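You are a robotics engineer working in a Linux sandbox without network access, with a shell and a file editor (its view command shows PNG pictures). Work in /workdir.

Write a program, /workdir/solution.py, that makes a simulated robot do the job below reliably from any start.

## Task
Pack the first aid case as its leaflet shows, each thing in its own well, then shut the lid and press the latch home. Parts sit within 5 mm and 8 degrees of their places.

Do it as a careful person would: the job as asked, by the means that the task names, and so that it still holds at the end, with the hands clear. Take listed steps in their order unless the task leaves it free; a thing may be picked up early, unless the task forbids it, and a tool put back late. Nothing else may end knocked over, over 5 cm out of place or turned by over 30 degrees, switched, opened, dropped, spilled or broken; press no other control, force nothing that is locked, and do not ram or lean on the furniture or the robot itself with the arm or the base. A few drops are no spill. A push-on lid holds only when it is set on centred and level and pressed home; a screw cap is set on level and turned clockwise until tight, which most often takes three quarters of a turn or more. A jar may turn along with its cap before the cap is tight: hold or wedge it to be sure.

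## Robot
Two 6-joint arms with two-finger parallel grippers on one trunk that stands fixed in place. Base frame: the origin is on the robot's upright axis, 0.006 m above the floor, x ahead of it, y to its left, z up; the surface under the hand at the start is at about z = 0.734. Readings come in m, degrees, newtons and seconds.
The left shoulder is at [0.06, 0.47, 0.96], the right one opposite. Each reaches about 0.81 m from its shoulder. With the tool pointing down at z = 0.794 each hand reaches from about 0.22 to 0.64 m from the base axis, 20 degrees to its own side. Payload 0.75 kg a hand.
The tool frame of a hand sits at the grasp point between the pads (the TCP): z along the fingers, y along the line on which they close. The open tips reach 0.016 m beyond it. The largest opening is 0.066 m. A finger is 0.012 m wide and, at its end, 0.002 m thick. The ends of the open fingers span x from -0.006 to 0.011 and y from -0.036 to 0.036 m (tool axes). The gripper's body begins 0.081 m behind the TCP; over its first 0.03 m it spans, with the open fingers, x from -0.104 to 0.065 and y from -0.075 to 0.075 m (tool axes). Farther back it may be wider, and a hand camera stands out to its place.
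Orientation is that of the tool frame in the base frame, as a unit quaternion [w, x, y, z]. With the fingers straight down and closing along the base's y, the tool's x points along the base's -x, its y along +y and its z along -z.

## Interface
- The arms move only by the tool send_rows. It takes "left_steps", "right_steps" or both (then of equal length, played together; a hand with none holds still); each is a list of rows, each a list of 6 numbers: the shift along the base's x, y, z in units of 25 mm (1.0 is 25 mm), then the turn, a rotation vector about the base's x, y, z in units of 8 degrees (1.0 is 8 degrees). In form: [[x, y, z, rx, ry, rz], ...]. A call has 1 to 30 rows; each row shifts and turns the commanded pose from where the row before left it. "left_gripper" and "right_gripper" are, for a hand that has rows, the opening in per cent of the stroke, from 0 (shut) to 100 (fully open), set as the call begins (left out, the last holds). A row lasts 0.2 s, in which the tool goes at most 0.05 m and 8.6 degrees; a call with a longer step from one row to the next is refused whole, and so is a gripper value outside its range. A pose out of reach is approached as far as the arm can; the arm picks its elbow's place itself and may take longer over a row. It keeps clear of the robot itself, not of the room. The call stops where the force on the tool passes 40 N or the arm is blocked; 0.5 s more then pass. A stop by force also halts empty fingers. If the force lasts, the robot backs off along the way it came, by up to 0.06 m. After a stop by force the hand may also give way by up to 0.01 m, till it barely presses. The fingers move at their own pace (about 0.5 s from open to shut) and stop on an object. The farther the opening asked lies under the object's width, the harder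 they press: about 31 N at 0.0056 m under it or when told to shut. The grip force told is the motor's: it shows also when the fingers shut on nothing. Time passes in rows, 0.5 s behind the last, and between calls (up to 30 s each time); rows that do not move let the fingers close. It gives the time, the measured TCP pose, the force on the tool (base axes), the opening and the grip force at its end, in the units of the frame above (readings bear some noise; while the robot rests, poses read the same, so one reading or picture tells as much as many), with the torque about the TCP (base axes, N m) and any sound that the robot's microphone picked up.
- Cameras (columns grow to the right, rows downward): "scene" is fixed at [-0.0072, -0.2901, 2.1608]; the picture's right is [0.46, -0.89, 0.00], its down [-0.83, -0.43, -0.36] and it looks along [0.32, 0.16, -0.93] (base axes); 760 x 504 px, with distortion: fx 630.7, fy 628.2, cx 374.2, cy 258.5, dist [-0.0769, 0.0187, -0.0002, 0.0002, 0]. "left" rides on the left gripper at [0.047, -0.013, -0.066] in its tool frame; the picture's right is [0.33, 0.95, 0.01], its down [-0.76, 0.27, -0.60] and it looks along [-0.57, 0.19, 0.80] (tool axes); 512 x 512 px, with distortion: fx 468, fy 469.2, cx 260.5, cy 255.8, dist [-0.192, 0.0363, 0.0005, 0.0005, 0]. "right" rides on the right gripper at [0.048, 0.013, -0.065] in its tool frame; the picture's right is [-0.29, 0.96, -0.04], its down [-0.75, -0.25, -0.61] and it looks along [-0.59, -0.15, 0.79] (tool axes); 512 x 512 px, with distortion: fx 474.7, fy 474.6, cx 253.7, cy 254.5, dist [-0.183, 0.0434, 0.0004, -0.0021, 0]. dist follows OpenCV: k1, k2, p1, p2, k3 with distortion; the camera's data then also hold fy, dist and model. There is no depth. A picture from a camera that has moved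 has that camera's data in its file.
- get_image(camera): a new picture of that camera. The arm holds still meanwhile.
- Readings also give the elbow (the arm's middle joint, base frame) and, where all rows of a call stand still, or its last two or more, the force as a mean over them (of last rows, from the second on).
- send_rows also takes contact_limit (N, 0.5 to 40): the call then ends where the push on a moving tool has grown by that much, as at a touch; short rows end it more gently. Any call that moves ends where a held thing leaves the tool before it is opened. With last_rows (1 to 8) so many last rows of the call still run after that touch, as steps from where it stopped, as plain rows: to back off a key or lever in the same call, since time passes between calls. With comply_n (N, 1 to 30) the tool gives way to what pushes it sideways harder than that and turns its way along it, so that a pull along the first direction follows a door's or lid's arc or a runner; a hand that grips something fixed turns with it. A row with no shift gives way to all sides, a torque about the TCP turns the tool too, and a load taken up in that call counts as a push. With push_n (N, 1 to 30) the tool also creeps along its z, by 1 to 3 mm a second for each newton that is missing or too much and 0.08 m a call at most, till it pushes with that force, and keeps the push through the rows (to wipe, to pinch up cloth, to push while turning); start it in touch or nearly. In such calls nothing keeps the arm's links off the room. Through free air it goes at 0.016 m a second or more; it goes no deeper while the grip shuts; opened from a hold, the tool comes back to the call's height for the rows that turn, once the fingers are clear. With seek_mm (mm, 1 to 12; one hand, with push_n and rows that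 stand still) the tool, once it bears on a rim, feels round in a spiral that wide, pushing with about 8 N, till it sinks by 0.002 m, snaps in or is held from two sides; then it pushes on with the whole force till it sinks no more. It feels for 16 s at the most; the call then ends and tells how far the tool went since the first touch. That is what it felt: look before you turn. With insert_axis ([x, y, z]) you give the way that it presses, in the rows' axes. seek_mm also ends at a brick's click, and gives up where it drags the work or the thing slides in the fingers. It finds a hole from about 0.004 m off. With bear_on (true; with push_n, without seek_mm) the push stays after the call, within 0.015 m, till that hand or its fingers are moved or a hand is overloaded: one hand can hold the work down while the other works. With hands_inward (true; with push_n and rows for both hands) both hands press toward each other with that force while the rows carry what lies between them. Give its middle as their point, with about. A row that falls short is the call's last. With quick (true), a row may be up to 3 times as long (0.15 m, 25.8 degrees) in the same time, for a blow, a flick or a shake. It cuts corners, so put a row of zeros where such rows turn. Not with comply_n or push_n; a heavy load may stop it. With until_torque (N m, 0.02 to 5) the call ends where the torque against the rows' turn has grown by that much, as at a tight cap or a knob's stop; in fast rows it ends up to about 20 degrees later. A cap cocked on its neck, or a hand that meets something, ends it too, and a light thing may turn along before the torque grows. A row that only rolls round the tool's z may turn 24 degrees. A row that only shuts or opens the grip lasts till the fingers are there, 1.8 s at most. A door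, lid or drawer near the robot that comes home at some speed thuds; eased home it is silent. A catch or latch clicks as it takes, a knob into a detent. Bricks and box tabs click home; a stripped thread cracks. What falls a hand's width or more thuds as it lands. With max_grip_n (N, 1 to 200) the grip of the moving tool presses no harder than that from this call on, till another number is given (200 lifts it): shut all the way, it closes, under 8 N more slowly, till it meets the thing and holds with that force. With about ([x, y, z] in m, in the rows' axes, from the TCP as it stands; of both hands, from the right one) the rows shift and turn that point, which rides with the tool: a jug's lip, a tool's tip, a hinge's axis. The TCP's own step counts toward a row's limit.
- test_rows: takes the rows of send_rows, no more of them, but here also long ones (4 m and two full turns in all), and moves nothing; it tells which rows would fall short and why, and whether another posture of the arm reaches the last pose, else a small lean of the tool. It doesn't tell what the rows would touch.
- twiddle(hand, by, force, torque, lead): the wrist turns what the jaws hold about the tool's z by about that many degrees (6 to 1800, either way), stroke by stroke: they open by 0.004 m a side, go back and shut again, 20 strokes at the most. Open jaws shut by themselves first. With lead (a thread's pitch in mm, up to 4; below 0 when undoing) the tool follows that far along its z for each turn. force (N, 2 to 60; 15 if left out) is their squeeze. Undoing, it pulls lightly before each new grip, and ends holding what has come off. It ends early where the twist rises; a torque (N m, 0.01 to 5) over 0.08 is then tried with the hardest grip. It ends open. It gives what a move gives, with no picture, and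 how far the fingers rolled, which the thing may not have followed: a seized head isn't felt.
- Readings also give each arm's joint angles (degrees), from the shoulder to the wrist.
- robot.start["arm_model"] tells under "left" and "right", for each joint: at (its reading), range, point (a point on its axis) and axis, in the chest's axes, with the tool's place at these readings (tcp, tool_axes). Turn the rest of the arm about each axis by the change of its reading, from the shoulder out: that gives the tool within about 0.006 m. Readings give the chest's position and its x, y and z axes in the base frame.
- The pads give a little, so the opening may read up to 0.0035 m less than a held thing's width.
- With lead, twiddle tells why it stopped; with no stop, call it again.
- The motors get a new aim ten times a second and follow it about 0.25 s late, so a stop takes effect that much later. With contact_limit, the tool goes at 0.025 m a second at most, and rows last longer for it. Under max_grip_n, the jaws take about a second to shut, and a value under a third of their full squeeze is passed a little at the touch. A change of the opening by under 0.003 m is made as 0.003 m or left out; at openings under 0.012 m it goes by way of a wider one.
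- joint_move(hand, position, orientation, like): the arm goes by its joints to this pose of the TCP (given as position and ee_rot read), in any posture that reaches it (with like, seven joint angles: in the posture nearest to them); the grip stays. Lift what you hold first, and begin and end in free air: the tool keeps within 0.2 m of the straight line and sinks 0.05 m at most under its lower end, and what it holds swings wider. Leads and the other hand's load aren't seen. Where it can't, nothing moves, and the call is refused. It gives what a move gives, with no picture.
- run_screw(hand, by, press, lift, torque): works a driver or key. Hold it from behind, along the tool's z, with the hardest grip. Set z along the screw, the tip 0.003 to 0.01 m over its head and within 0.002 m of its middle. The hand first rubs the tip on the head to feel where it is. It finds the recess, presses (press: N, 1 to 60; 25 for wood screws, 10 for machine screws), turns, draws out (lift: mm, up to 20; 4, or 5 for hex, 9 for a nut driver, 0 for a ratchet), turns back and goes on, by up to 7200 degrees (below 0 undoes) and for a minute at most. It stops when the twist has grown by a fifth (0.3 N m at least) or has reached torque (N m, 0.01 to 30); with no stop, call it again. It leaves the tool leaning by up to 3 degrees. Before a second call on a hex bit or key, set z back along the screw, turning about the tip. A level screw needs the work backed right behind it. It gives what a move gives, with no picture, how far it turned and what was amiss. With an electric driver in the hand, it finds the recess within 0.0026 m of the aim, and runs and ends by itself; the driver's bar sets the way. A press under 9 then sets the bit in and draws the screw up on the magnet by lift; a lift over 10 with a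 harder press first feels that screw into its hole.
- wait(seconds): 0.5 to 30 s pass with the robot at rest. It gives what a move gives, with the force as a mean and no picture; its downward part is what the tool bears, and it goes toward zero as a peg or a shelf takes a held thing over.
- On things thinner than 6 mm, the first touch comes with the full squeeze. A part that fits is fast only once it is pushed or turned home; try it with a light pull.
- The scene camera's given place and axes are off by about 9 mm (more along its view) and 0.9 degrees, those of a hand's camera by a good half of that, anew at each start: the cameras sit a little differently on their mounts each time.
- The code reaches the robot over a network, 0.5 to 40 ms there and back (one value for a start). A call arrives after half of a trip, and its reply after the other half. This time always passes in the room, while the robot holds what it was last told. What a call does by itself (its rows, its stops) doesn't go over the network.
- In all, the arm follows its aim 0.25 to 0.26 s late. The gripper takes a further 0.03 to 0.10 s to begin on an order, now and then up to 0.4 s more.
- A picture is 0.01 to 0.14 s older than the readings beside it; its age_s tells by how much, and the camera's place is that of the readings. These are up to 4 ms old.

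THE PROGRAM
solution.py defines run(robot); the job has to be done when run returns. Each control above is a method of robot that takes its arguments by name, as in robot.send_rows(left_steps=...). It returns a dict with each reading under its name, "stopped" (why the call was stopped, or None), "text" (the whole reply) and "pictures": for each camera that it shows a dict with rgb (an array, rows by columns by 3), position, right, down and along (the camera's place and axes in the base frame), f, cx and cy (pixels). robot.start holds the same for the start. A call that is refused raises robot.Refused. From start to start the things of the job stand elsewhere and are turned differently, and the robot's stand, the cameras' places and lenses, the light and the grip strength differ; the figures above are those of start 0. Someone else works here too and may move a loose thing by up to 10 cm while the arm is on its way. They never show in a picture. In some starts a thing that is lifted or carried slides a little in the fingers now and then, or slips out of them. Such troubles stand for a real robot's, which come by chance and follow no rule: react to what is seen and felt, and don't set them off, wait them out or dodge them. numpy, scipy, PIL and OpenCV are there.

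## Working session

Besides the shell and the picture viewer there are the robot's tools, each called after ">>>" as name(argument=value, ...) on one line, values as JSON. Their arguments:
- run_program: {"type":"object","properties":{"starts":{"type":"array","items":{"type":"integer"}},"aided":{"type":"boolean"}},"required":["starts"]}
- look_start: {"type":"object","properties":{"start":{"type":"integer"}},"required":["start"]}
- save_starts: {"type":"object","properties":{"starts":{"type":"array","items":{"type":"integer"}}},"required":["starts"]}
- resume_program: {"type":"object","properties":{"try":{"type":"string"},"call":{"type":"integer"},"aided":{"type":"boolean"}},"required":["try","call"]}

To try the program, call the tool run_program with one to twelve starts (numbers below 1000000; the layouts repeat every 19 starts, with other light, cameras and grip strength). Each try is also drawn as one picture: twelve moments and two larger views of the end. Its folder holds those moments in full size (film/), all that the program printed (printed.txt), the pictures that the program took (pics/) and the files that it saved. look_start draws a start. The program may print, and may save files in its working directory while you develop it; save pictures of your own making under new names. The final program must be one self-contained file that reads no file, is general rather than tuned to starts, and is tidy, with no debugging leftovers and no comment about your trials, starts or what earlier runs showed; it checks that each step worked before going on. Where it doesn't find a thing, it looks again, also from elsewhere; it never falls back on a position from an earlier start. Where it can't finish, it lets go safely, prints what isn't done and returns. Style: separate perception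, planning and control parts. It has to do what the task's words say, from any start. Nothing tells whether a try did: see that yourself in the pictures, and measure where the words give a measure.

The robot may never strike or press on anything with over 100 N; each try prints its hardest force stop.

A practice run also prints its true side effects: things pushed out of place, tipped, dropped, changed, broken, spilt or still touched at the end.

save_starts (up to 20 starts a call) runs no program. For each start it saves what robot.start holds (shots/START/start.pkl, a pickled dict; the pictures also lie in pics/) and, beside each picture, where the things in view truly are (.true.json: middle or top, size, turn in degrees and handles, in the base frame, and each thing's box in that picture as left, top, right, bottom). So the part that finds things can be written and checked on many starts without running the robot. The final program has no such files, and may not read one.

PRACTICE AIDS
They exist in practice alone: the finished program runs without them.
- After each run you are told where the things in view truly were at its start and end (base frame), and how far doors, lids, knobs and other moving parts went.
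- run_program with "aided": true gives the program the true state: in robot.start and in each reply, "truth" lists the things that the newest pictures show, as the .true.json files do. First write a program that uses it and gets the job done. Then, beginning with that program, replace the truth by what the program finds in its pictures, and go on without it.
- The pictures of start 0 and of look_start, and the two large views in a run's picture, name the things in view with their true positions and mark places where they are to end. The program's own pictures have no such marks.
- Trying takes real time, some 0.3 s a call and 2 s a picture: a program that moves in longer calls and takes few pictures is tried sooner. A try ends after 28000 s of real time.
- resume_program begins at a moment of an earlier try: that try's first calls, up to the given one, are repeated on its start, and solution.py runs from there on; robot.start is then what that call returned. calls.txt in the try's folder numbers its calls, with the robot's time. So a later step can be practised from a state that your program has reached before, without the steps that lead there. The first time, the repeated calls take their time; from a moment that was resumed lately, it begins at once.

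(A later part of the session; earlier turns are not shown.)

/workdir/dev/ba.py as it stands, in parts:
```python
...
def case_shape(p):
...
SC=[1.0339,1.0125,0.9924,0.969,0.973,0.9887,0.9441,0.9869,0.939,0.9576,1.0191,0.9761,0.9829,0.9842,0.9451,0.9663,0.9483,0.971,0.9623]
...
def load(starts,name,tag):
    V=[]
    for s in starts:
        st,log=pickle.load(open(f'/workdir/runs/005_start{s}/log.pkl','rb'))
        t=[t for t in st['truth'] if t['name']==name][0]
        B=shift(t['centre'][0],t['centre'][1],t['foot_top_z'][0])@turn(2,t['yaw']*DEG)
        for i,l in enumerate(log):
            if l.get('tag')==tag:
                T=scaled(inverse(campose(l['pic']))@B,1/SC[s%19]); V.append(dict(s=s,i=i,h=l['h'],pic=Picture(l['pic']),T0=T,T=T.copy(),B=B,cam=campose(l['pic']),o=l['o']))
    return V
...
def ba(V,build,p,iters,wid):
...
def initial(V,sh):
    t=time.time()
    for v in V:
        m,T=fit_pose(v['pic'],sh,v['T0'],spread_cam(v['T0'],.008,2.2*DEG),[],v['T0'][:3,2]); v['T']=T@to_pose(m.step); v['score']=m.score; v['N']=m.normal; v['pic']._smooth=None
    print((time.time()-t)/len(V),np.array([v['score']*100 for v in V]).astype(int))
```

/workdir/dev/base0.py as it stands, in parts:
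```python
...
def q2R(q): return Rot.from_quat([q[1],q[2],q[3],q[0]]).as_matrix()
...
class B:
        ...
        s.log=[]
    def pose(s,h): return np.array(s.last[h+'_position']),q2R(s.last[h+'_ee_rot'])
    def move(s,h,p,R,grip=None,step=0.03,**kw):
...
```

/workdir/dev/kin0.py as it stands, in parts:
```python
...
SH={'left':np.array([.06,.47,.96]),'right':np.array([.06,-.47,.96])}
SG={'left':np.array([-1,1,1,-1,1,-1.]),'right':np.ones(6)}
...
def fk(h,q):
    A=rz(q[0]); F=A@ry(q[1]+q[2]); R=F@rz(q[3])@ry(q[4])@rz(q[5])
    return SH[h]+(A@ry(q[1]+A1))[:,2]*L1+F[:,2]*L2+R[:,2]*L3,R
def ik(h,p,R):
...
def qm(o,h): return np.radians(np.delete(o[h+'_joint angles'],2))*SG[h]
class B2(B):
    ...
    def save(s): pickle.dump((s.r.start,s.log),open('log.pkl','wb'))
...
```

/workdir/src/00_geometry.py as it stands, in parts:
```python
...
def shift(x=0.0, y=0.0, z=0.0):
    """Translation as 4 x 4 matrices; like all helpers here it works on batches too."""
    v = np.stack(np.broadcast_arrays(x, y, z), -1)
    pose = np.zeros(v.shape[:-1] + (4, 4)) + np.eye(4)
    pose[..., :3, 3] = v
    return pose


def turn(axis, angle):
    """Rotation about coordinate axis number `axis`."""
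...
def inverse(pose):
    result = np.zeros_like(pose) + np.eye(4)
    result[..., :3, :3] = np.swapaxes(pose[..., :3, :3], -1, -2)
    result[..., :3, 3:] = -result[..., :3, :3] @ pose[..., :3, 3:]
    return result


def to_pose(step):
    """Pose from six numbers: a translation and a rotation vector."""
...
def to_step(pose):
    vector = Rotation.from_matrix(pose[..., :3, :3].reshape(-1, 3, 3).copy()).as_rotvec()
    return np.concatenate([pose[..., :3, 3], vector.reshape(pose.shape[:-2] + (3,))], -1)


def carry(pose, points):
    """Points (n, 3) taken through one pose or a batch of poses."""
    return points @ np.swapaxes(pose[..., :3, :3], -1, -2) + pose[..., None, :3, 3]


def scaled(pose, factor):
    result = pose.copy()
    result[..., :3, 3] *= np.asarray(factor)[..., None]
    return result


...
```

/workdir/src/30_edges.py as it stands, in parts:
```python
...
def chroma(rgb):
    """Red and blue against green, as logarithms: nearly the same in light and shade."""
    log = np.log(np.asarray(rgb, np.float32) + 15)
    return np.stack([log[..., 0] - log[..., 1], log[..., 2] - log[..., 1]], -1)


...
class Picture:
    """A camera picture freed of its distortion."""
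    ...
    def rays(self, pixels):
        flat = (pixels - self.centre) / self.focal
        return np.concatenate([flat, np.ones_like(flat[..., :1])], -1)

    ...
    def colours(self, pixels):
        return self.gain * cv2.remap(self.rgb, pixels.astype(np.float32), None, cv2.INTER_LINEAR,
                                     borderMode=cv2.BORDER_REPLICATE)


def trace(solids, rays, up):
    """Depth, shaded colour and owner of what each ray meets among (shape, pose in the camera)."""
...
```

View /workdir/tmp/v.png

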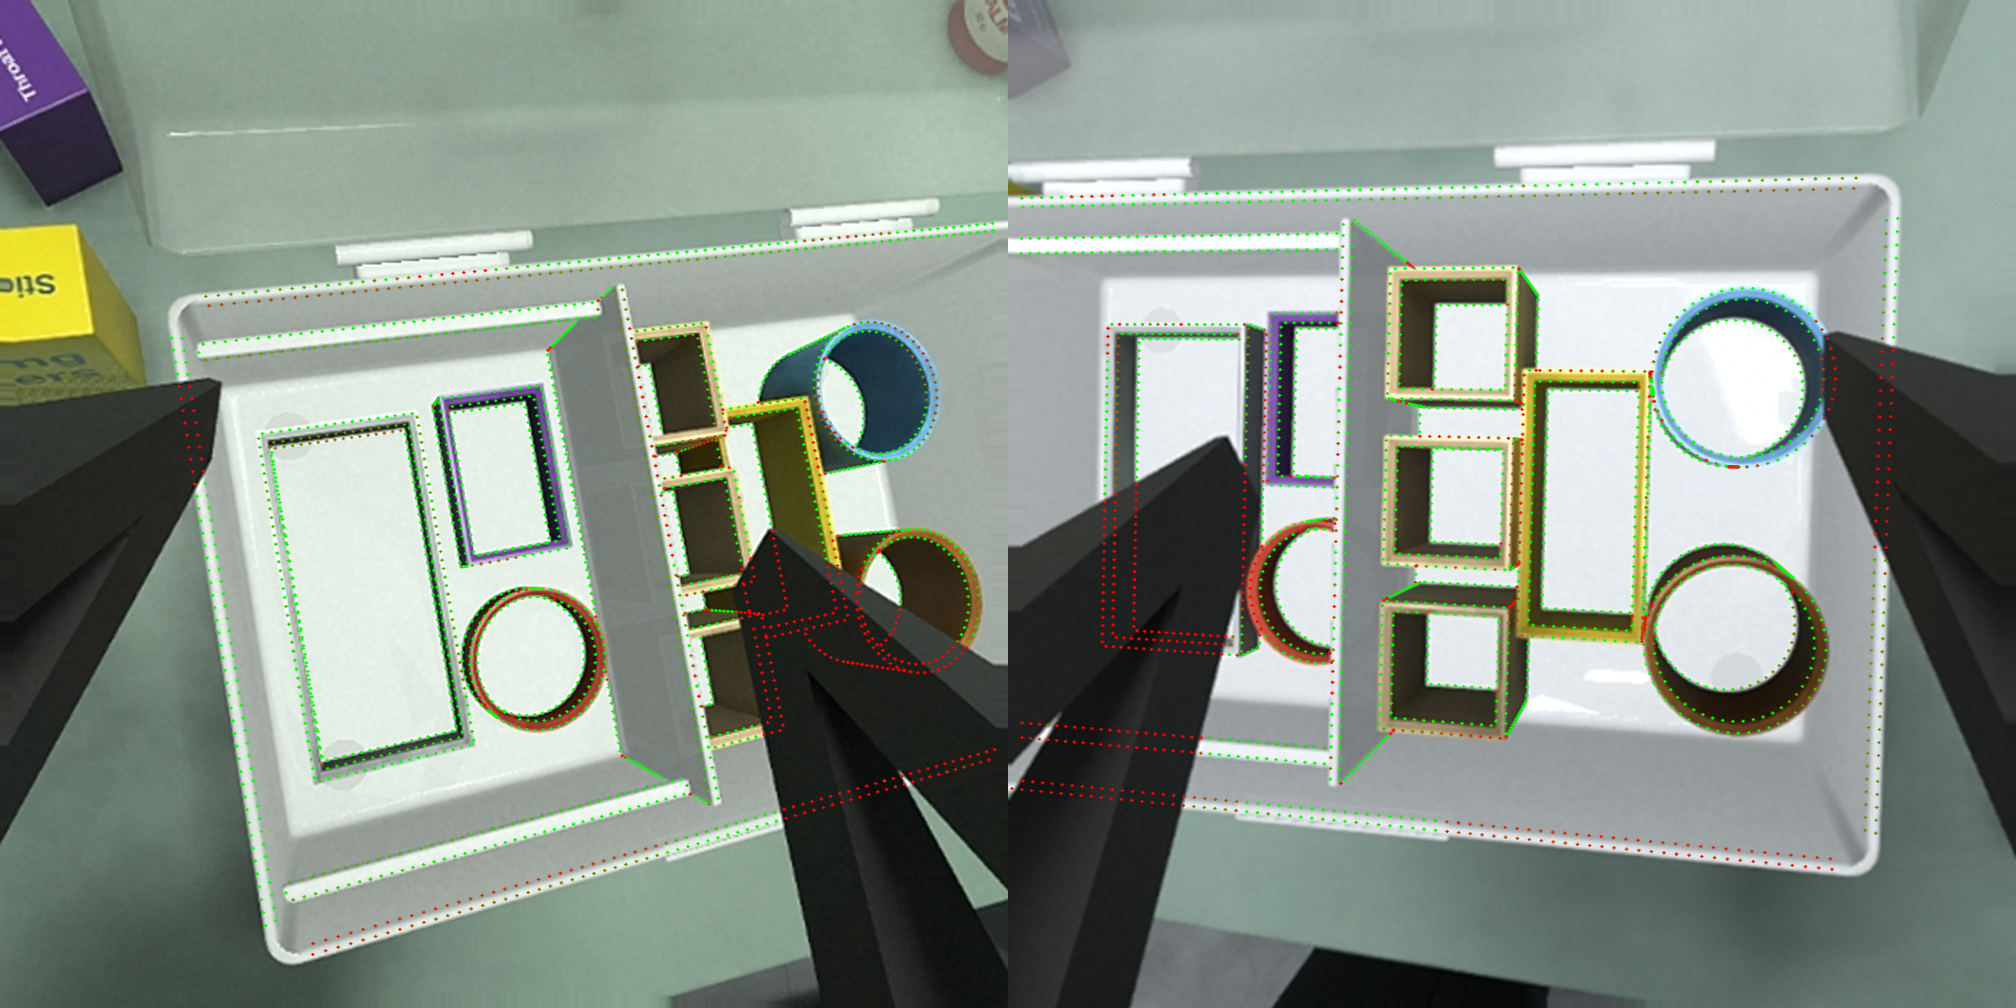

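```bash
cd /workdir; export OMP_NUM_THREADS=1 OPENBLAS_NUM_THREADS=1; cat > tmp/a.py <<'E'
exec(open('dev/ba.py').read())
p0=json.load(open('tmp/case.json')); out=[]
for s in (1,9,11,18):
    V=load([s],'first aid case','case'); initial(V,case_shape(p0))
    p=ba([v for v in V if v['score']>.35],case_shape,p0,4,[1.5,1.5,1.2,1.2])
    out+=[{k:x for k,x in v.items() if k!='pic'} for v in V]
pickle.dump(out,open('tmp/poses.pkl','wb'))
E
time python3 tmp/a.py | tr -d "'"
cat > tmp/b.py <<'E'
exec(open('dev/ba.py').read())
import kin0
from scipy.optimize import least_squares
V=pickle.load(open('tmp/poses.pkl','rb'))
def FK(h,q):
    A=shift(*kin0.SH[h])@turn(2,q[...,0]); U=A@turn(1,q[...,1]); F=U@shift(.05955,0,.3)@turn(1,q[...,2]); W=F@shift(0,0,.3)@turn(2,q[...,3]); P=W@turn(1,q[...,4]); T=P@turn(2,q[...,5])@shift(0,0,.1998)
    return A,U,F,W,P,T
def torque(h,q):
    A,U,F,W,P,T=FK(h,q); ax=[A[...,:3,2],U[...,:3,1],F[...,:3,1],W[...,:3,2],P[...,:3,1],T[...,:3,2]]; org=[f[...,:3,3] for f in (A,U,F,W,P,P)]
    M=[(1,.80,U,(.012,0,.207)),(2,.79,F,(0,0,.106)),(3,.32,W,(0,0,-.049)),(4,.41,P,(.01,0,.047)),(5,.72,T,(-.01,0,-.10))]
    t=np.zeros(q.shape)
    for last,m,f,c in M:
        c=carry(f,np.array([c]))[...,0,:]
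        for j in range(last+1): t[...,j]+=(np.cross(c-org[j],[0,0,-9.81*m])*ax[j]).sum(-1)
    return t
def pose(o,h):
    T=shift(*o[h+'_position']); T[:3,:3]=kin0.q2R(o[h+'_ee_rot']); return T
if __name__=='__main__':
  for s in (1,9,11,18):
    st,log=pickle.load(open(f'runs/005_start{s}/log.pkl','rb'))
    for h in('left','right'):
        W=[v for v in V if v['s']==s and v['h']==h and v['score']>.35]
        q=np.array([kin0.qm(v['o'],h) for v in W]); Tm=np.array([pose(v['o'],h) for v in W]); C=np.array([v['cam'] for v in W])
        mt=to_step(inverse(Tm)@C); mount=to_pose(mt.mean(0))
        q=least_squares(lambda x:(to_step(inverse(FK(h,x.reshape(-1,6))[-1]@mount)@C)*[1,1,1,.2,.2,.2]).ravel(),q.ravel()).x.reshape(-1,6)
        Ct=np.array([v['B']@inverse(scaled(v['T'],SC[s])) for v in W]); tau=torque(h,q); B=W[0]['B']
        def f(x,raw=False):
            T=FK(h,q+(x[:6]+tau*x[6:12])*DEG)[-1]@mount@to_pose(x[12:18]*np.repeat([MM,DEG],3))
            Cb=B@shift(*x[18:21]*MM)@turn(2,x[21]*DEG)@inverse(B)@Ct
            e=to_step(inverse(T)@Cb)/np.repeat([MM,DEG],3)
            if raw:
                qq=q+(x[:6]+tau*x[6:12])*DEG; M=mount@to_pose(x[12:18]*np.repeat([MM,DEG],3))
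                return e,(least_squares(lambda y:(to_step(inverse(FK(h,y.reshape(-1,6))[-1]@M)@Cb)*[1,1,1,.2,.2,.2]).ravel(),qq.ravel()).x.reshape(-1,6)-qq)/DEG
            return np.r_[(e*[1,1,1,4,4,4]).ravel(),x[:12]*.1,x[12:15]/3,x[15:18]/.3,x[18:22]/[.3,.3,2,.3]]
        o=least_squares(f,np.zeros(22)); e,dq=f(o.x,True)
        print(s,h,'off',o.x[:6].round(2),'sag',o.x[7:12].round(2),'cam',o.x[12:18].round(1),'case',o.x[18:].round(1),'\n    res',e.std(0).round(2),'dq',dq.std(0).round(2),'mount sd',(mt.std(0)*1e3).round(1))
E
python3 tmp/b.py
```

```text
0.15949223041534424 [66 60 67 65 69 61 64 66 65 62 70 66 64 66 65 67 71 65 69 66 68 64 69 64 67 71 62 66 64 65 75 72 68 69 68 70 78 68 66 73 66 70 68 70 69 65 70 62 70 68 75 69 65 65 65 68 71 71 61 68]
0 0.702 0.41 ch; 1 0.702 0.10 dz; 2 0.686 0.08 rz; 3 0.686 0.11 l0; 
 {cy: 81.06, cz: 93.03, cw: 2.48, d0: -7.77, d1: -4.93, dz: 76.03, l0: -130.06, l1: -7.84, ly: 73.84, lz: 61.72, w: 3.19, ch: 1.89, rw: 2.93, rch: 1.96, bx: 16.77, by: 51.37, ba: 19.97, bb: 20.03, bz: 47.59, yx: 57.33, ya: 19.48, yb: 41.67, yz: 37.52, px: -36.54, py: 32.6, pa: 19.46, pb: 30.3, pz: 18.55, wx: -91.87, wa: 27.34, wb: 58.89, wz: 18.52, sx: 103.78, sy: 39.53, sr: 26.32, sz: 42.63, rx: -36.57, ry: -34.59, rr: 25.04, rz: 18.62}
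0.15040242671966553 [64 58 61 54 66 62 65 61 66 59 64 66 66 62 64 56 66 61 61 64 62 65 54 55 66 64 63 62 66 57 63 69 66 73 67 68 67 74 63 70 70 67 67 63 67 64 66 72 71 67 68 67 65 68 65 63 65 61 74 65]
0 0.671 0.35 pz; 1 0.670 0.13 ch; 2 0.656 0.05 l1; 3 0.656 0.03 wz; 
 {cy: 81.08, cz: 93.16, cw: 2.43, d0: -7.71, d1: -5.06, dz: 76.26, l0: -130.12, l1: -7.84, ly: 73.96, lz: 61.71, w: 3.18, ch: 1.74, rw: 2.93, rch: 1.98, bx: 16.74, by: 51.36, ba: 19.98, bb: 20.0, bz: 47.83, yx: 57.32, ya: 19.48, yb: 41.65, yz: 37.69, px: -36.56, py: 32.56, pa: 19.37, pb: 30.26, pz: 18.86, wx: -91.8, wa: 27.29, wb: 58.82, wz: 18.54, sx: 103.73, sy: 39.52, sr: 26.34, sz: 42.96, rx: -36.56, ry: -34.61, rr: 24.98, rz: 18.98}
0.14942831993103028 [60 51 54 60 61 56 55 63 58 59 56 58 60 62 64 61 65 53 61 53 60 62 64 58 66 60 59 68 52 62 49 47 41 50 46 49 55 46 51 41 40 53 50 53 51 43 45 49 54 49 46 48 41 39 47 49 42 44 46 48]
0 0.560 0.65 sz; 1 0.563 0.25 wz; 2 0.551 0.23 l0; 3 0.551 0.19 l0; 
 {cy: 81.15, cz: 92.64, cw: 2.59, d0: -7.84, d1: -4.96, dz: 75.79, l0: -130.04, l1: -7.83, ly: 73.82, lz: 61.48, w: 3.36, ch: 2.15, rw: 2.94, rch: 1.9, bx: 16.74, by: 51.31, ba: 20.07, bb: 20.13, bz: 47.53, yx: 57.23, ya: 19.6, yb: 41.75, yz: 37.36, px: -36.65, py: 32.62, pa: 19.49, pb: 30.35, pz: 18.34, wx: -91.87, wa: 27.48, wb: 59.06, wz: 18.88, sx: 103.65, sy: 39.52, sr: 26.3, sz: 42.21, rx: -36.63, ry: -34.6, rr: 24.99, rz: 18.39}
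0.1546824296315511 [61 61 50 45 54 62 64 55 58 60 57 65 59 61 52 61 54 46 48 62 59 56 59 60 62 49 65 47 54 58 49 49 47 47 46 44 50 46 49 46 43 46 48 44 46 45 46 47 46 48 51 47 47 52 47 47 47 49 47 47]
0 0.543 0.51 wz; 1 0.542 0.13 wz; 2 0.531 0.18 wz; 3 0.532 0.17 wz; 
 {cy: 81.05, cz: 93.1, cw: 2.39, d0: -7.66, d1: -4.97, dz: 76.11, l0: -130.06, l1: -7.58, ly: 73.93, lz: 61.69, w: 3.28, ch: 2.04, rw: 2.97, rch: 1.94, bx: 16.82, by: 51.32, ba: 20.01, bb: 20.06, bz: 47.93, yx: 57.32, ya: 19.54, yb: 41.73, yz: 37.83, px: -36.56, py: 32.58, pa: 19.48, pb: 30.3, pz: 18.84, wx: -91.82, wa: 27.43, wb: 59.04, wz: 19.14, sx: 103.76, sy: 39.53, sr: 26.36, sz: 42.8, rx: -36.58, ry: -34.6, rr: 25.04, rz: 18.88}
1 left off [-0.06  0.85 -1.21  0.93  1.01  3.09] sag [ 0.01  0.03 -0.01  0.05 -1.11] cam [ 0.4  2.7 -1.5  0.   0.1  0.1] case [-0.1 -0.  -0.3  0.1] 
    res [0.46 0.49 0.43 0.09 0.07 0.06] dq [0.08 0.12 0.26 0.11 0.17 0.15] mount sd [0.2 0.2 0.2 1.5 1.2 1.4]
1 right off [-2.12 -0.11 -0.08  5.01  0.39  5.33] sag [ 0.01 -0.01  0.04  0.04  1.06] cam [ 2.  -1.1  3.6 -0.3  0.2  0.2] case [-0.1  0.1  0.8 -0.4] 
    res [0.48 0.39 0.35 0.06 0.1  0.06] dq [0.07 0.19 0.36 0.12 0.21 0.2 ] mount sd [0.2 0.2 0.2 1.4 1.5 1.1]
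9 left off [-0.27  0.13 -0.64  1.03  0.03 -1.65] sag [-0.    0.05  1.26  0.36 -0.53] cam [-3.   0.1  2.7 -0.3 -0.2 -0.1] case [-0.  -0.1 -0.3  0.4] 
    res [1.26 1.5  0.91 0.26 0.19 0.34] dq [0.23 0.34 0.53 0.41 0.35 0.47] mount sd [0.2 0.2 0.2 1.5 1.3 1. ]
9 right off [ 0.95 -0.17  0.38 -1.8  -2.    1.03] sag [ 0.01 -0.01  1.26  0.51  4.08] cam [ 7.5 -0.5  8.   0.2 -0.  -0.1] case [ 0.1  0.  -1.5  0.8] 
    res [1.26 1.14 0.87 0.2  0.25 0.45] dq [0.18 0.29 0.44 0.43 0.39 0.52] mount sd [0.2 0.2 0.2 1.4 1.7 1.3]
11 left off [ 0.13  0.95 -0.25  0.1   0.39 -3.59] sag [-0.06 -0.08  0.36  0.16  0.45] cam [ 2.2  1.3 -1.5  0.2 -0.  -0.1] case [-0.3 -0.5 -1.9  0.5] 
    res [0.8  0.65 0.54 0.12 0.12 0.1 ] dq [0.1  0.17 0.27 0.19 0.13 0.22] mount sd [0.2 0.1 0.2 1.6 1.4 1.2]
11 right off [ 0.57 -0.34  0.11 -0.89 -1.22  0.05] sag [ 0.01 -0.03  0.17  0.12  0.96] cam [-4.9  2.4 -3.6  0.4 -0.4 -0.3] case [-0.6  0.4  2.6  0.4] 
    res [0.75 0.82 0.53 0.12 0.08 0.07] dq [0.08 0.53 1.09 0.2  0.57 0.3 ] mount sd [0.2 0.2 0.2 1.3 1.9 1.1]
18 left off [ 1.77 -0.13 -0.28 -4.01  1.04  3.93] sag [ 0.01  0.   -0.09 -0.05  0.12] cam [-2.6  4.9  2.1  0.2  0.2  0.2] case [0.2 0.1 1.9 0.9] 
    res [0.37 0.45 0.28 0.07 0.06 0.07] dq [0.06 0.12 0.25 0.13 0.19 0.17] mount sd [0.2 0.2 0.2 1.3 1.7 1.3]
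18 right off [-0.95 -0.78 -0.13  3.24 -1.27 -2.16] sag [ 0.    0.12  0.22 -0.21 -0.72] cam [ 3.3 -2.1  2.2 -0.2  0.5  0.3] case [-0.6  0.6  3.7  0.3] 
    res [0.82 1.25 1.68 0.09 0.31 0.13] dq [0.11 0.27 0.65 0.18 0.37 0.29] mount sd [0.2 0.2 0.3 1.9 1.8 1.7]
real	1m18.908s
user	1m19.078s
sys	0m0.676s
```

```bash
cd /workdir; export OMP_NUM_THREADS=1 OPENBLAS_NUM_THREADS=1; sed -n '1,/^if __name__/p' tmp/b.py | head -n -1 > dev/armfit.py; cat > tmp/c.py <<'E'
exec(open('dev/armfit.py').read())
for s in (1,9,11,18):
    st,log=pickle.load(open(f'runs/005_start{s}/log.pkl','rb'))
    for h in('left','right'):
        W=[v for v in V if v['s']==s and v['h']==h and v['score']>.35]
        q=np.array([kin0.qm(v['o'],h) for v in W]); Tm=np.array([pose(v['o'],h) for v in W]); C=np.array([v['cam'] for v in W])
        mt=to_step(inverse(Tm)@C); mount=to_pose(mt.mean(0))
        q=least_squares(lambda x:(to_step(inverse(FK(h,x.reshape(-1,6))[-1]@mount)@C)*[1,1,1,.2,.2,.2]).ravel(),q.ravel()).x.reshape(-1,6)
        dr=np.sign(np.diff(q,axis=0,prepend=q[:1]))
        Ct=np.array([v['B']@inverse(scaled(v['T'],SC[s])) for v in W]); tau=torque(h,q); B=W[0]['B']
        def f(x,raw=False):
            T=FK(h,q+(x[:6]+np.tanh(tau/.01)*x[6:12]+dr*x[22:28])*DEG)[-1]@mount@to_pose(x[12:18]*np.repeat([MM,DEG],3))
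            Cb=B@shift(*x[18:21]*MM)@turn(2,x[21]*DEG)@inverse(B)@Ct
            e=to_step(inverse(T)@Cb)/np.repeat([MM,DEG],3)
            if raw: return e
            return np.r_[(e*[1,1,1,4,4,4]).ravel(),x[:6]*.1,x[6:12],x[22:],x[12:15]/3,x[15:18]/.3,x[18:22]/[.3,.3,2,.3]]
        o=least_squares(f,np.zeros(28)); e=f(o.x,True)
        print(s,h,'gsign',o.x[9:12].round(2),'dir',o.x[22:].round(2),'res',e.std(0).round(2))
for s in (1,9,11):
    st,log=pickle.load(open(f'runs/005_start{s}/log.pkl','rb'))
    for h in('left','right'):
        L=[l for l in log if l['kind']=='move' and l['h']==h and 'tag' not in l]
        q=np.array([kin0.qm(l['o'],h) for l in L]); tau=torque(h,q)
        def cmd(d): return np.array([least_squares(lambda x:(lambda p,R:np.r_[p-l['cmd'][0]-d,(R-l['cmd'][1]).ravel()*.1])(*kin0.fk(h,x)),qq).x for l,qq in zip(L,q)])
        qc=cmd(np.zeros(3)); Jd=np.stack([(cmd(np.eye(3)[k]*1e-3)-qc)/DEG for k in range(3)],-1)
        dq=np.diff(qc,axis=0,prepend=qc[:1]); ok=(abs(dq)>4*DEG)&(q[:,2:3]>35*DEG); dr=np.sign(dq)
        def f(x): return ((q-qc)/DEG-Jd@x[:3]-tau*x[3:9]+dr*(x[9:15]+x[15:21]*abs(tau)))*ok
        o=least_squares(lambda x:np.r_[f(x).ravel(),x*.05],np.zeros(21))
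        print(s,h,o.x[:3].round(1),'sag',o.x[4:8].round(2),'fr',o.x[9:15].round(2),'frl',o.x[16:20].round(2),'res',np.sqrt((f(o.x)**2).sum(0)/ok.sum(0)).round(2),'tau',tau.mean(0)[1:3].round(1))
E
python3 tmp/c.py
```

```text
1 left gsign [-0.02  0.03 -0.03] dir [-0.02 -0.    0.   -0.02 -0.03 -0.02] res [0.46 0.47 0.44 0.09 0.07 0.05]
1 right gsign [0.01 0.   0.05] dir [-0.01 -0.01 -0.04 -0.02 -0.03 -0.04] res [0.47 0.36 0.35 0.07 0.09 0.04]
9 left gsign [ 0.18  0.05 -0.02] dir [-0.11 -0.11 -0.13 -0.25 -0.1  -0.31] res [1.1  1.2  1.05 0.21 0.14 0.24]
9 right gsign [0.04 0.06 0.01] dir [-0.1  -0.07 -0.13 -0.32 -0.15 -0.34] res [0.84 1.08 0.71 0.18 0.18 0.28]
11 left gsign [0.08 0.01 0.09] dir [-0.01 -0.08 -0.02 -0.11 -0.05 -0.04] res [0.76 0.66 0.75 0.15 0.09 0.09]
11 right gsign [-0.02  0.01  0.03] dir [-0.01 -0.   -0.03 -0.07  0.01 -0.07] res [0.69 0.8  0.56 0.11 0.08 0.06]
18 left gsign [-0.03 -0.02  0.01] dir [-0.01  0.   -0.02 -0.03 -0.03 -0.03] res [0.39 0.41 0.35 0.07 0.06 0.06]
18 right gsign [ 0.07 -0.07  0.01] dir [ 0.06 -0.02 -0.07  0.01 -0.14 -0.05] res [0.76 1.2  1.62 0.09 0.3  0.13]
1 left [ 0.5 -1.5  6. ] sag [0.15 0.07 0.54 0.27] fr [ 0.16  0.77 -2.11  0.45  0.08  0.31] frl [ 0.05  0.55 -0.26  1.04] res [0.19 0.27 0.49 0.45 0.46 0.43] tau [9.4 5. ]
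1 right [-2.4 -0.8  3.5] sag [0.18 0.04 0.76 0.32] fr [0.19 1.02 0.29 0.32 0.01 0.18] frl [ 0.01 -0.01  0.    1.04] res [0.28 0.28 0.5  0.43 0.49 0.51] tau [8.2 4.7]
9 left [-1.9  2.6  3.9] sag [ 0.19 -0.02  0.32  0.06] fr [ 0.26  0.72 -2.73  0.5   0.24  0.35] frl [ 0.05  0.63 -0.33  0.13] res [0.22 0.26 0.43 0.46 0.51 0.5 ] tau [8.2 5. ]
9 right [-1.  -0.2  7. ] sag [ 0.16  0.03  0.67 -0.02] fr [0.16 0.75 0.77 0.   0.48 0.4 ] frl [ 0.03 -0.09  0.88 -0.41] res [0.41 0.36 0.62 0.49 0.56 0.46] tau [8.  4.7]
11 left [-0.6  0.   2.4] sag [0.14 0.11 1.91 0.43] fr [ 0.2   0.62 -1.07  0.64  0.48 -0.02] frl [ 0.09  0.36 -1.27  0.63] res [0.27 0.26 0.41 0.48 0.4  0.52] tau [8.4 4.8]
11 right [-2.   1.1  8.5] sag [ 0.18 -0.01  0.42 -0.48] fr [0.27 0.95 0.7  0.19 0.41 0.22] frl [ 0.02 -0.02  0.5  -0.36] res [0.31 0.32 0.58 0.48 0.59 0.6 ] tau [9.5 4.9]
```

```bash
cd /workdir
cat > tmp/a.py <<'E'
exec(open('dev/ba.py').read())
ims=[]
for s in (1,11):
    st,log=pickle.load(open(f'runs/005_start{s}/log.pkl','rb'))
    ims+=[l['pic']['rgb'][...,::-1] for l in log if l.get('tag')=='tray'][:2]+[l['pic']['rgb'][...,::-1] for l in log if l.get('tag')=='lid'][:2]
cv2.imwrite('tmp/v.png',np.vstack([np.hstack(ims[:4]),np.hstack(ims[4:8])]))
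E
python3 tmp/a.py
```

```text
(no output)
```

View /workdir/tmp/v.png

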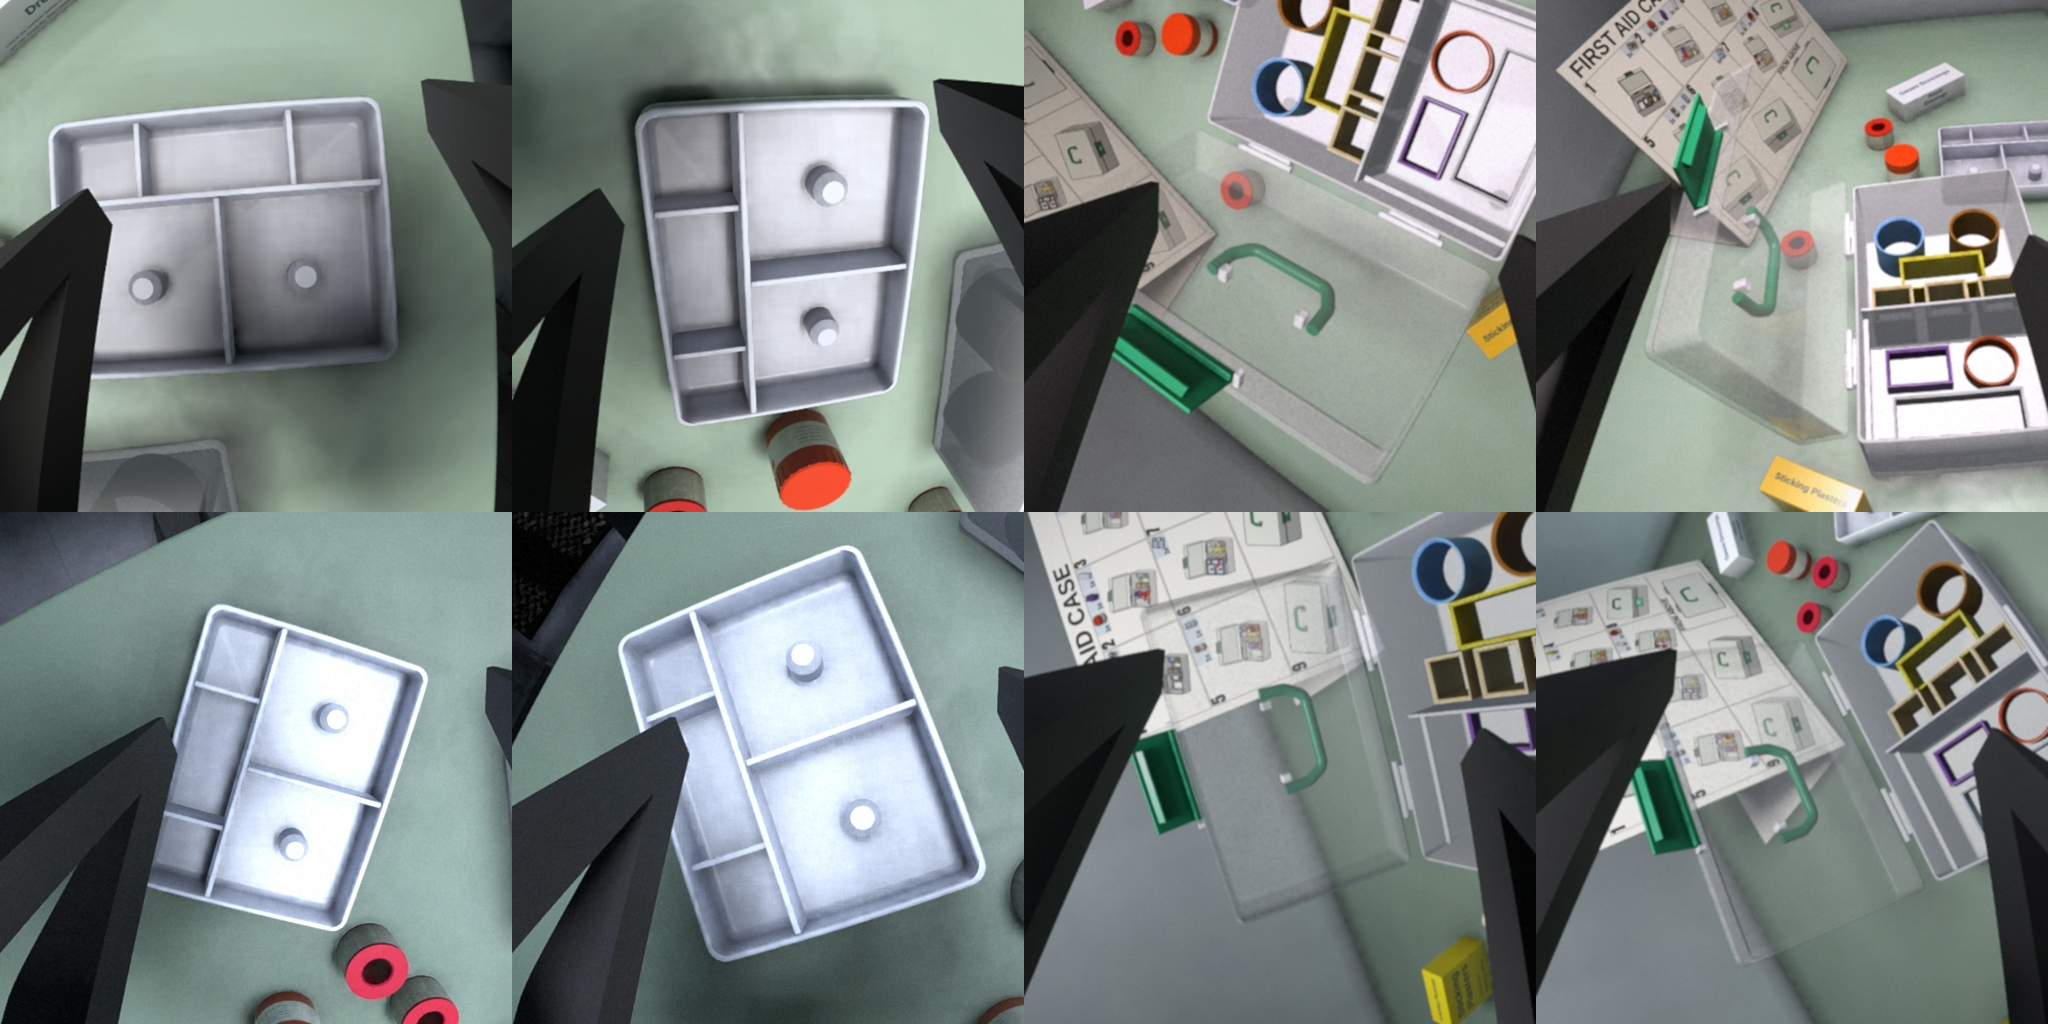

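```bash
cd /workdir; export OMP_NUM_THREADS=1 OPENBLAS_NUM_THREADS=1; cat > tmp/a.py <<'E'
exec(open('dev/ba.py').read())
import kin0
for q in ([0,-50,105,0,122,0],[0,-45,100,0,122,0],[0,-35,85,0,122,0],[0,-25,85,0,122,0],[0,-10,75,0,122,0],[0,-20,70,0,85,165],[0,-35,80,0,85,165],[0,-35,80,0,100,90]):
    p,R=kin0.fk('right',np.radians(q)); print(q,p.round(2),(p+R@[.05,0,-.066]).round(2),(R@[-.59,0,.8]).round(2))
V=pickle.load(open('tmp/poses.pkl','rb')); sh=case_shape(json.load(open('tmp/case.json')))
for s in(1,9,11,18):
    st,log=pickle.load(open(f'runs/005_start{s}/log.pkl','rb'))
    for h in('left','right'):
        A=[]
        for v in V:
            if v['s']!=s or v['h']!=h: continue
            pic=Picture(log[v['i']]['pic']); px=np.stack(np.meshgrid(np.arange(30,530,12),np.arange(30,530,12)),-1).astype(float)
            c=pic.colours(px).reshape(-1,3); d,col,ow=trace([(sh,v['T'])],pic.rays(px.reshape(-1,2)),v['T'][:3,2])
            w=(ow==0)&(np.ptp(col,axis=1)<1)&(c.min(1)>60)&(c.max(1)<240); t=(ow<0)&(c.min(1)>60)
            A.append(np.r_[np.median(chroma(c[w]),0),np.median(chroma(c[t]),0)-np.median(chroma(c[w]),0),np.median(c[t,1])])
        print(s,h,np.mean(A,0).round(2),np.std(A,0).round(3))
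E
python3 tmp/a.py
```

```text
[0, -50, 105, 0, 122, 0] [ 0.12 -0.47  1.17] [ 0.07 -0.47  1.23] [ 0.63  0.   -0.77]
[0, -45, 100, 0, 122, 0] [ 0.15 -0.47  1.19] [ 0.09 -0.47  1.25] [ 0.63  0.   -0.77]
[0, -35, 85, 0, 122, 0] [ 0.19 -0.47  1.23] [ 0.14 -0.47  1.29] [ 0.7   0.   -0.71]
[0, -25, 85, 0, 122, 0] [ 0.24 -0.47  1.21] [ 0.19 -0.47  1.28] [ 0.56  0.   -0.82]
[0, -10, 75, 0, 122, 0] [ 0.31 -0.47  1.19] [ 0.27 -0.47  1.27] [ 0.49  0.   -0.87]
[0, -20, 70, 0, 85, 165] [ 0.38 -0.47  1.31] [ 0.37 -0.46  1.39] [ 0.16 -0.15 -0.97]
[0, -35, 80, 0, 85, 165] [ 0.3  -0.47  1.32] [ 0.28 -0.46  1.4 ] [ 0.25 -0.15 -0.95]
[0, -35, 80, 0, 100, 90] [ 0.26 -0.47  1.29] [ 0.23 -0.42  1.34] [ 0.46 -0.59 -0.66]
1 left [  0.02   0.03  -0.09  -0.1  170.37] [ 0.003  0.001  0.013  0.009 12.142]
1 right [ -0.02   0.02  -0.08  -0.1  174.46] [ 0.002  0.001  0.011  0.007 16.133]
9 left [ -0.05  -0.04  -0.08  -0.06 158.09] [ 0.002  0.001  0.008  0.002 10.828]
9 right [ -0.03   0.01  -0.08  -0.06 154.81] [ 0.002  0.001  0.011  0.004 13.162]
11 left [ -0.02   0.03  -0.08  -0.09 126.26] [ 0.004  0.003  0.009  0.009 10.399]
11 right [ -0.06   0.07  -0.08  -0.09 142.5 ] [ 0.004  0.002  0.009  0.006 16.807]
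18 left [ -0.02  -0.05  -0.09  -0.11 111.04] [0.004 0.001 0.007 0.008 4.284]
18 right [ -0.04  -0.09  -0.11  -0.13 124.74] [ 0.004  0.     0.014  0.011 13.545]
```

```bash
cd /workdir; cat > solution.py <<'E'
import sys; sys.path.insert(0,'/workdir/dev')
from kin0 import *
def run(robot):
    b=B2(robot); rng=np.random.default_rng(1); H=('left','right')
    for h in H: b.cmd[h]=(b.cmd[h][0]+[0,0,.009],D)
    Q={h:ik(h,*b.cmd[h]) for h in H}
    def both(t,prof=None):
        n=1
        while True:
            fr=np.linspace(0,1,n+1) if prof is None else prof
            P={h:[fk(h,Q[h]+(t[h]-Q[h])*f) for f in fr] for h in H}
            if prof or all(np.linalg.norm(a[0]-c[0])<.045 and Rot.from_matrix(a[1]@c[1].T).magnitude()<.145 for h in H for a,c in zip(P[h],P[h][1:])): break
            n+=1
        rows={h:[[float(x) for x in np.r_[(c[0]-a[0])/.025,np.degrees(Rot.from_matrix(c[1]@a[1].T).as_rotvec())/8]] for a,c in zip(P[h],P[h][1:])] for h in H}
        for i in range(0,len(fr)-1,30):
            b.last=robot.send_rows(**{h+'_steps':rows[h][i:i+30] for h in H})
            if b.last['stopped']: print(b.last['stopped'])
        Q.update(t); b.log.append(dict(kind='both',cmd=dict(t),prof=prof,o={k:v for k,v in b.last.items() if k not in('truth','text')}))
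    both({h:Q[h]-np.radians([0,14,0,0,0,0]) for h in H})
    for q in ([45,-25,85,0,120,0],[5,-25,85,0,120,0],[75,-35,85,-15,100,80],[45,-5,60,0,80,165],[15,-20,70,0,80,165],[-20,-20,70,0,85,165]):
        both({h:np.radians(q)*SG[h] for h in H})
        for h in H: b.pic(h,'survey')
    b.pic('scene')
    c={h:np.radians([0,15,50,0,100,0])*SG[h] for h in H}; both(c)
    for h in H: b.pic(h,'close')
    for k in range(60):
        t={}
        for h in H:
            d=rng.choice([0,.3,.6,1,2,3],6)*np.where(rng.uniform(-1,1,6)>(Q[h]-c[h])/np.radians(5),1,-1); t[h]=Q[h]+np.radians(d)
        both(t,[[0,.5,1],[0,.4,.7,.9,1],[0,.3,.55,.75,.88,.96,1,1]][k%3])
    b.save()
E
```

```text
(no output)
```

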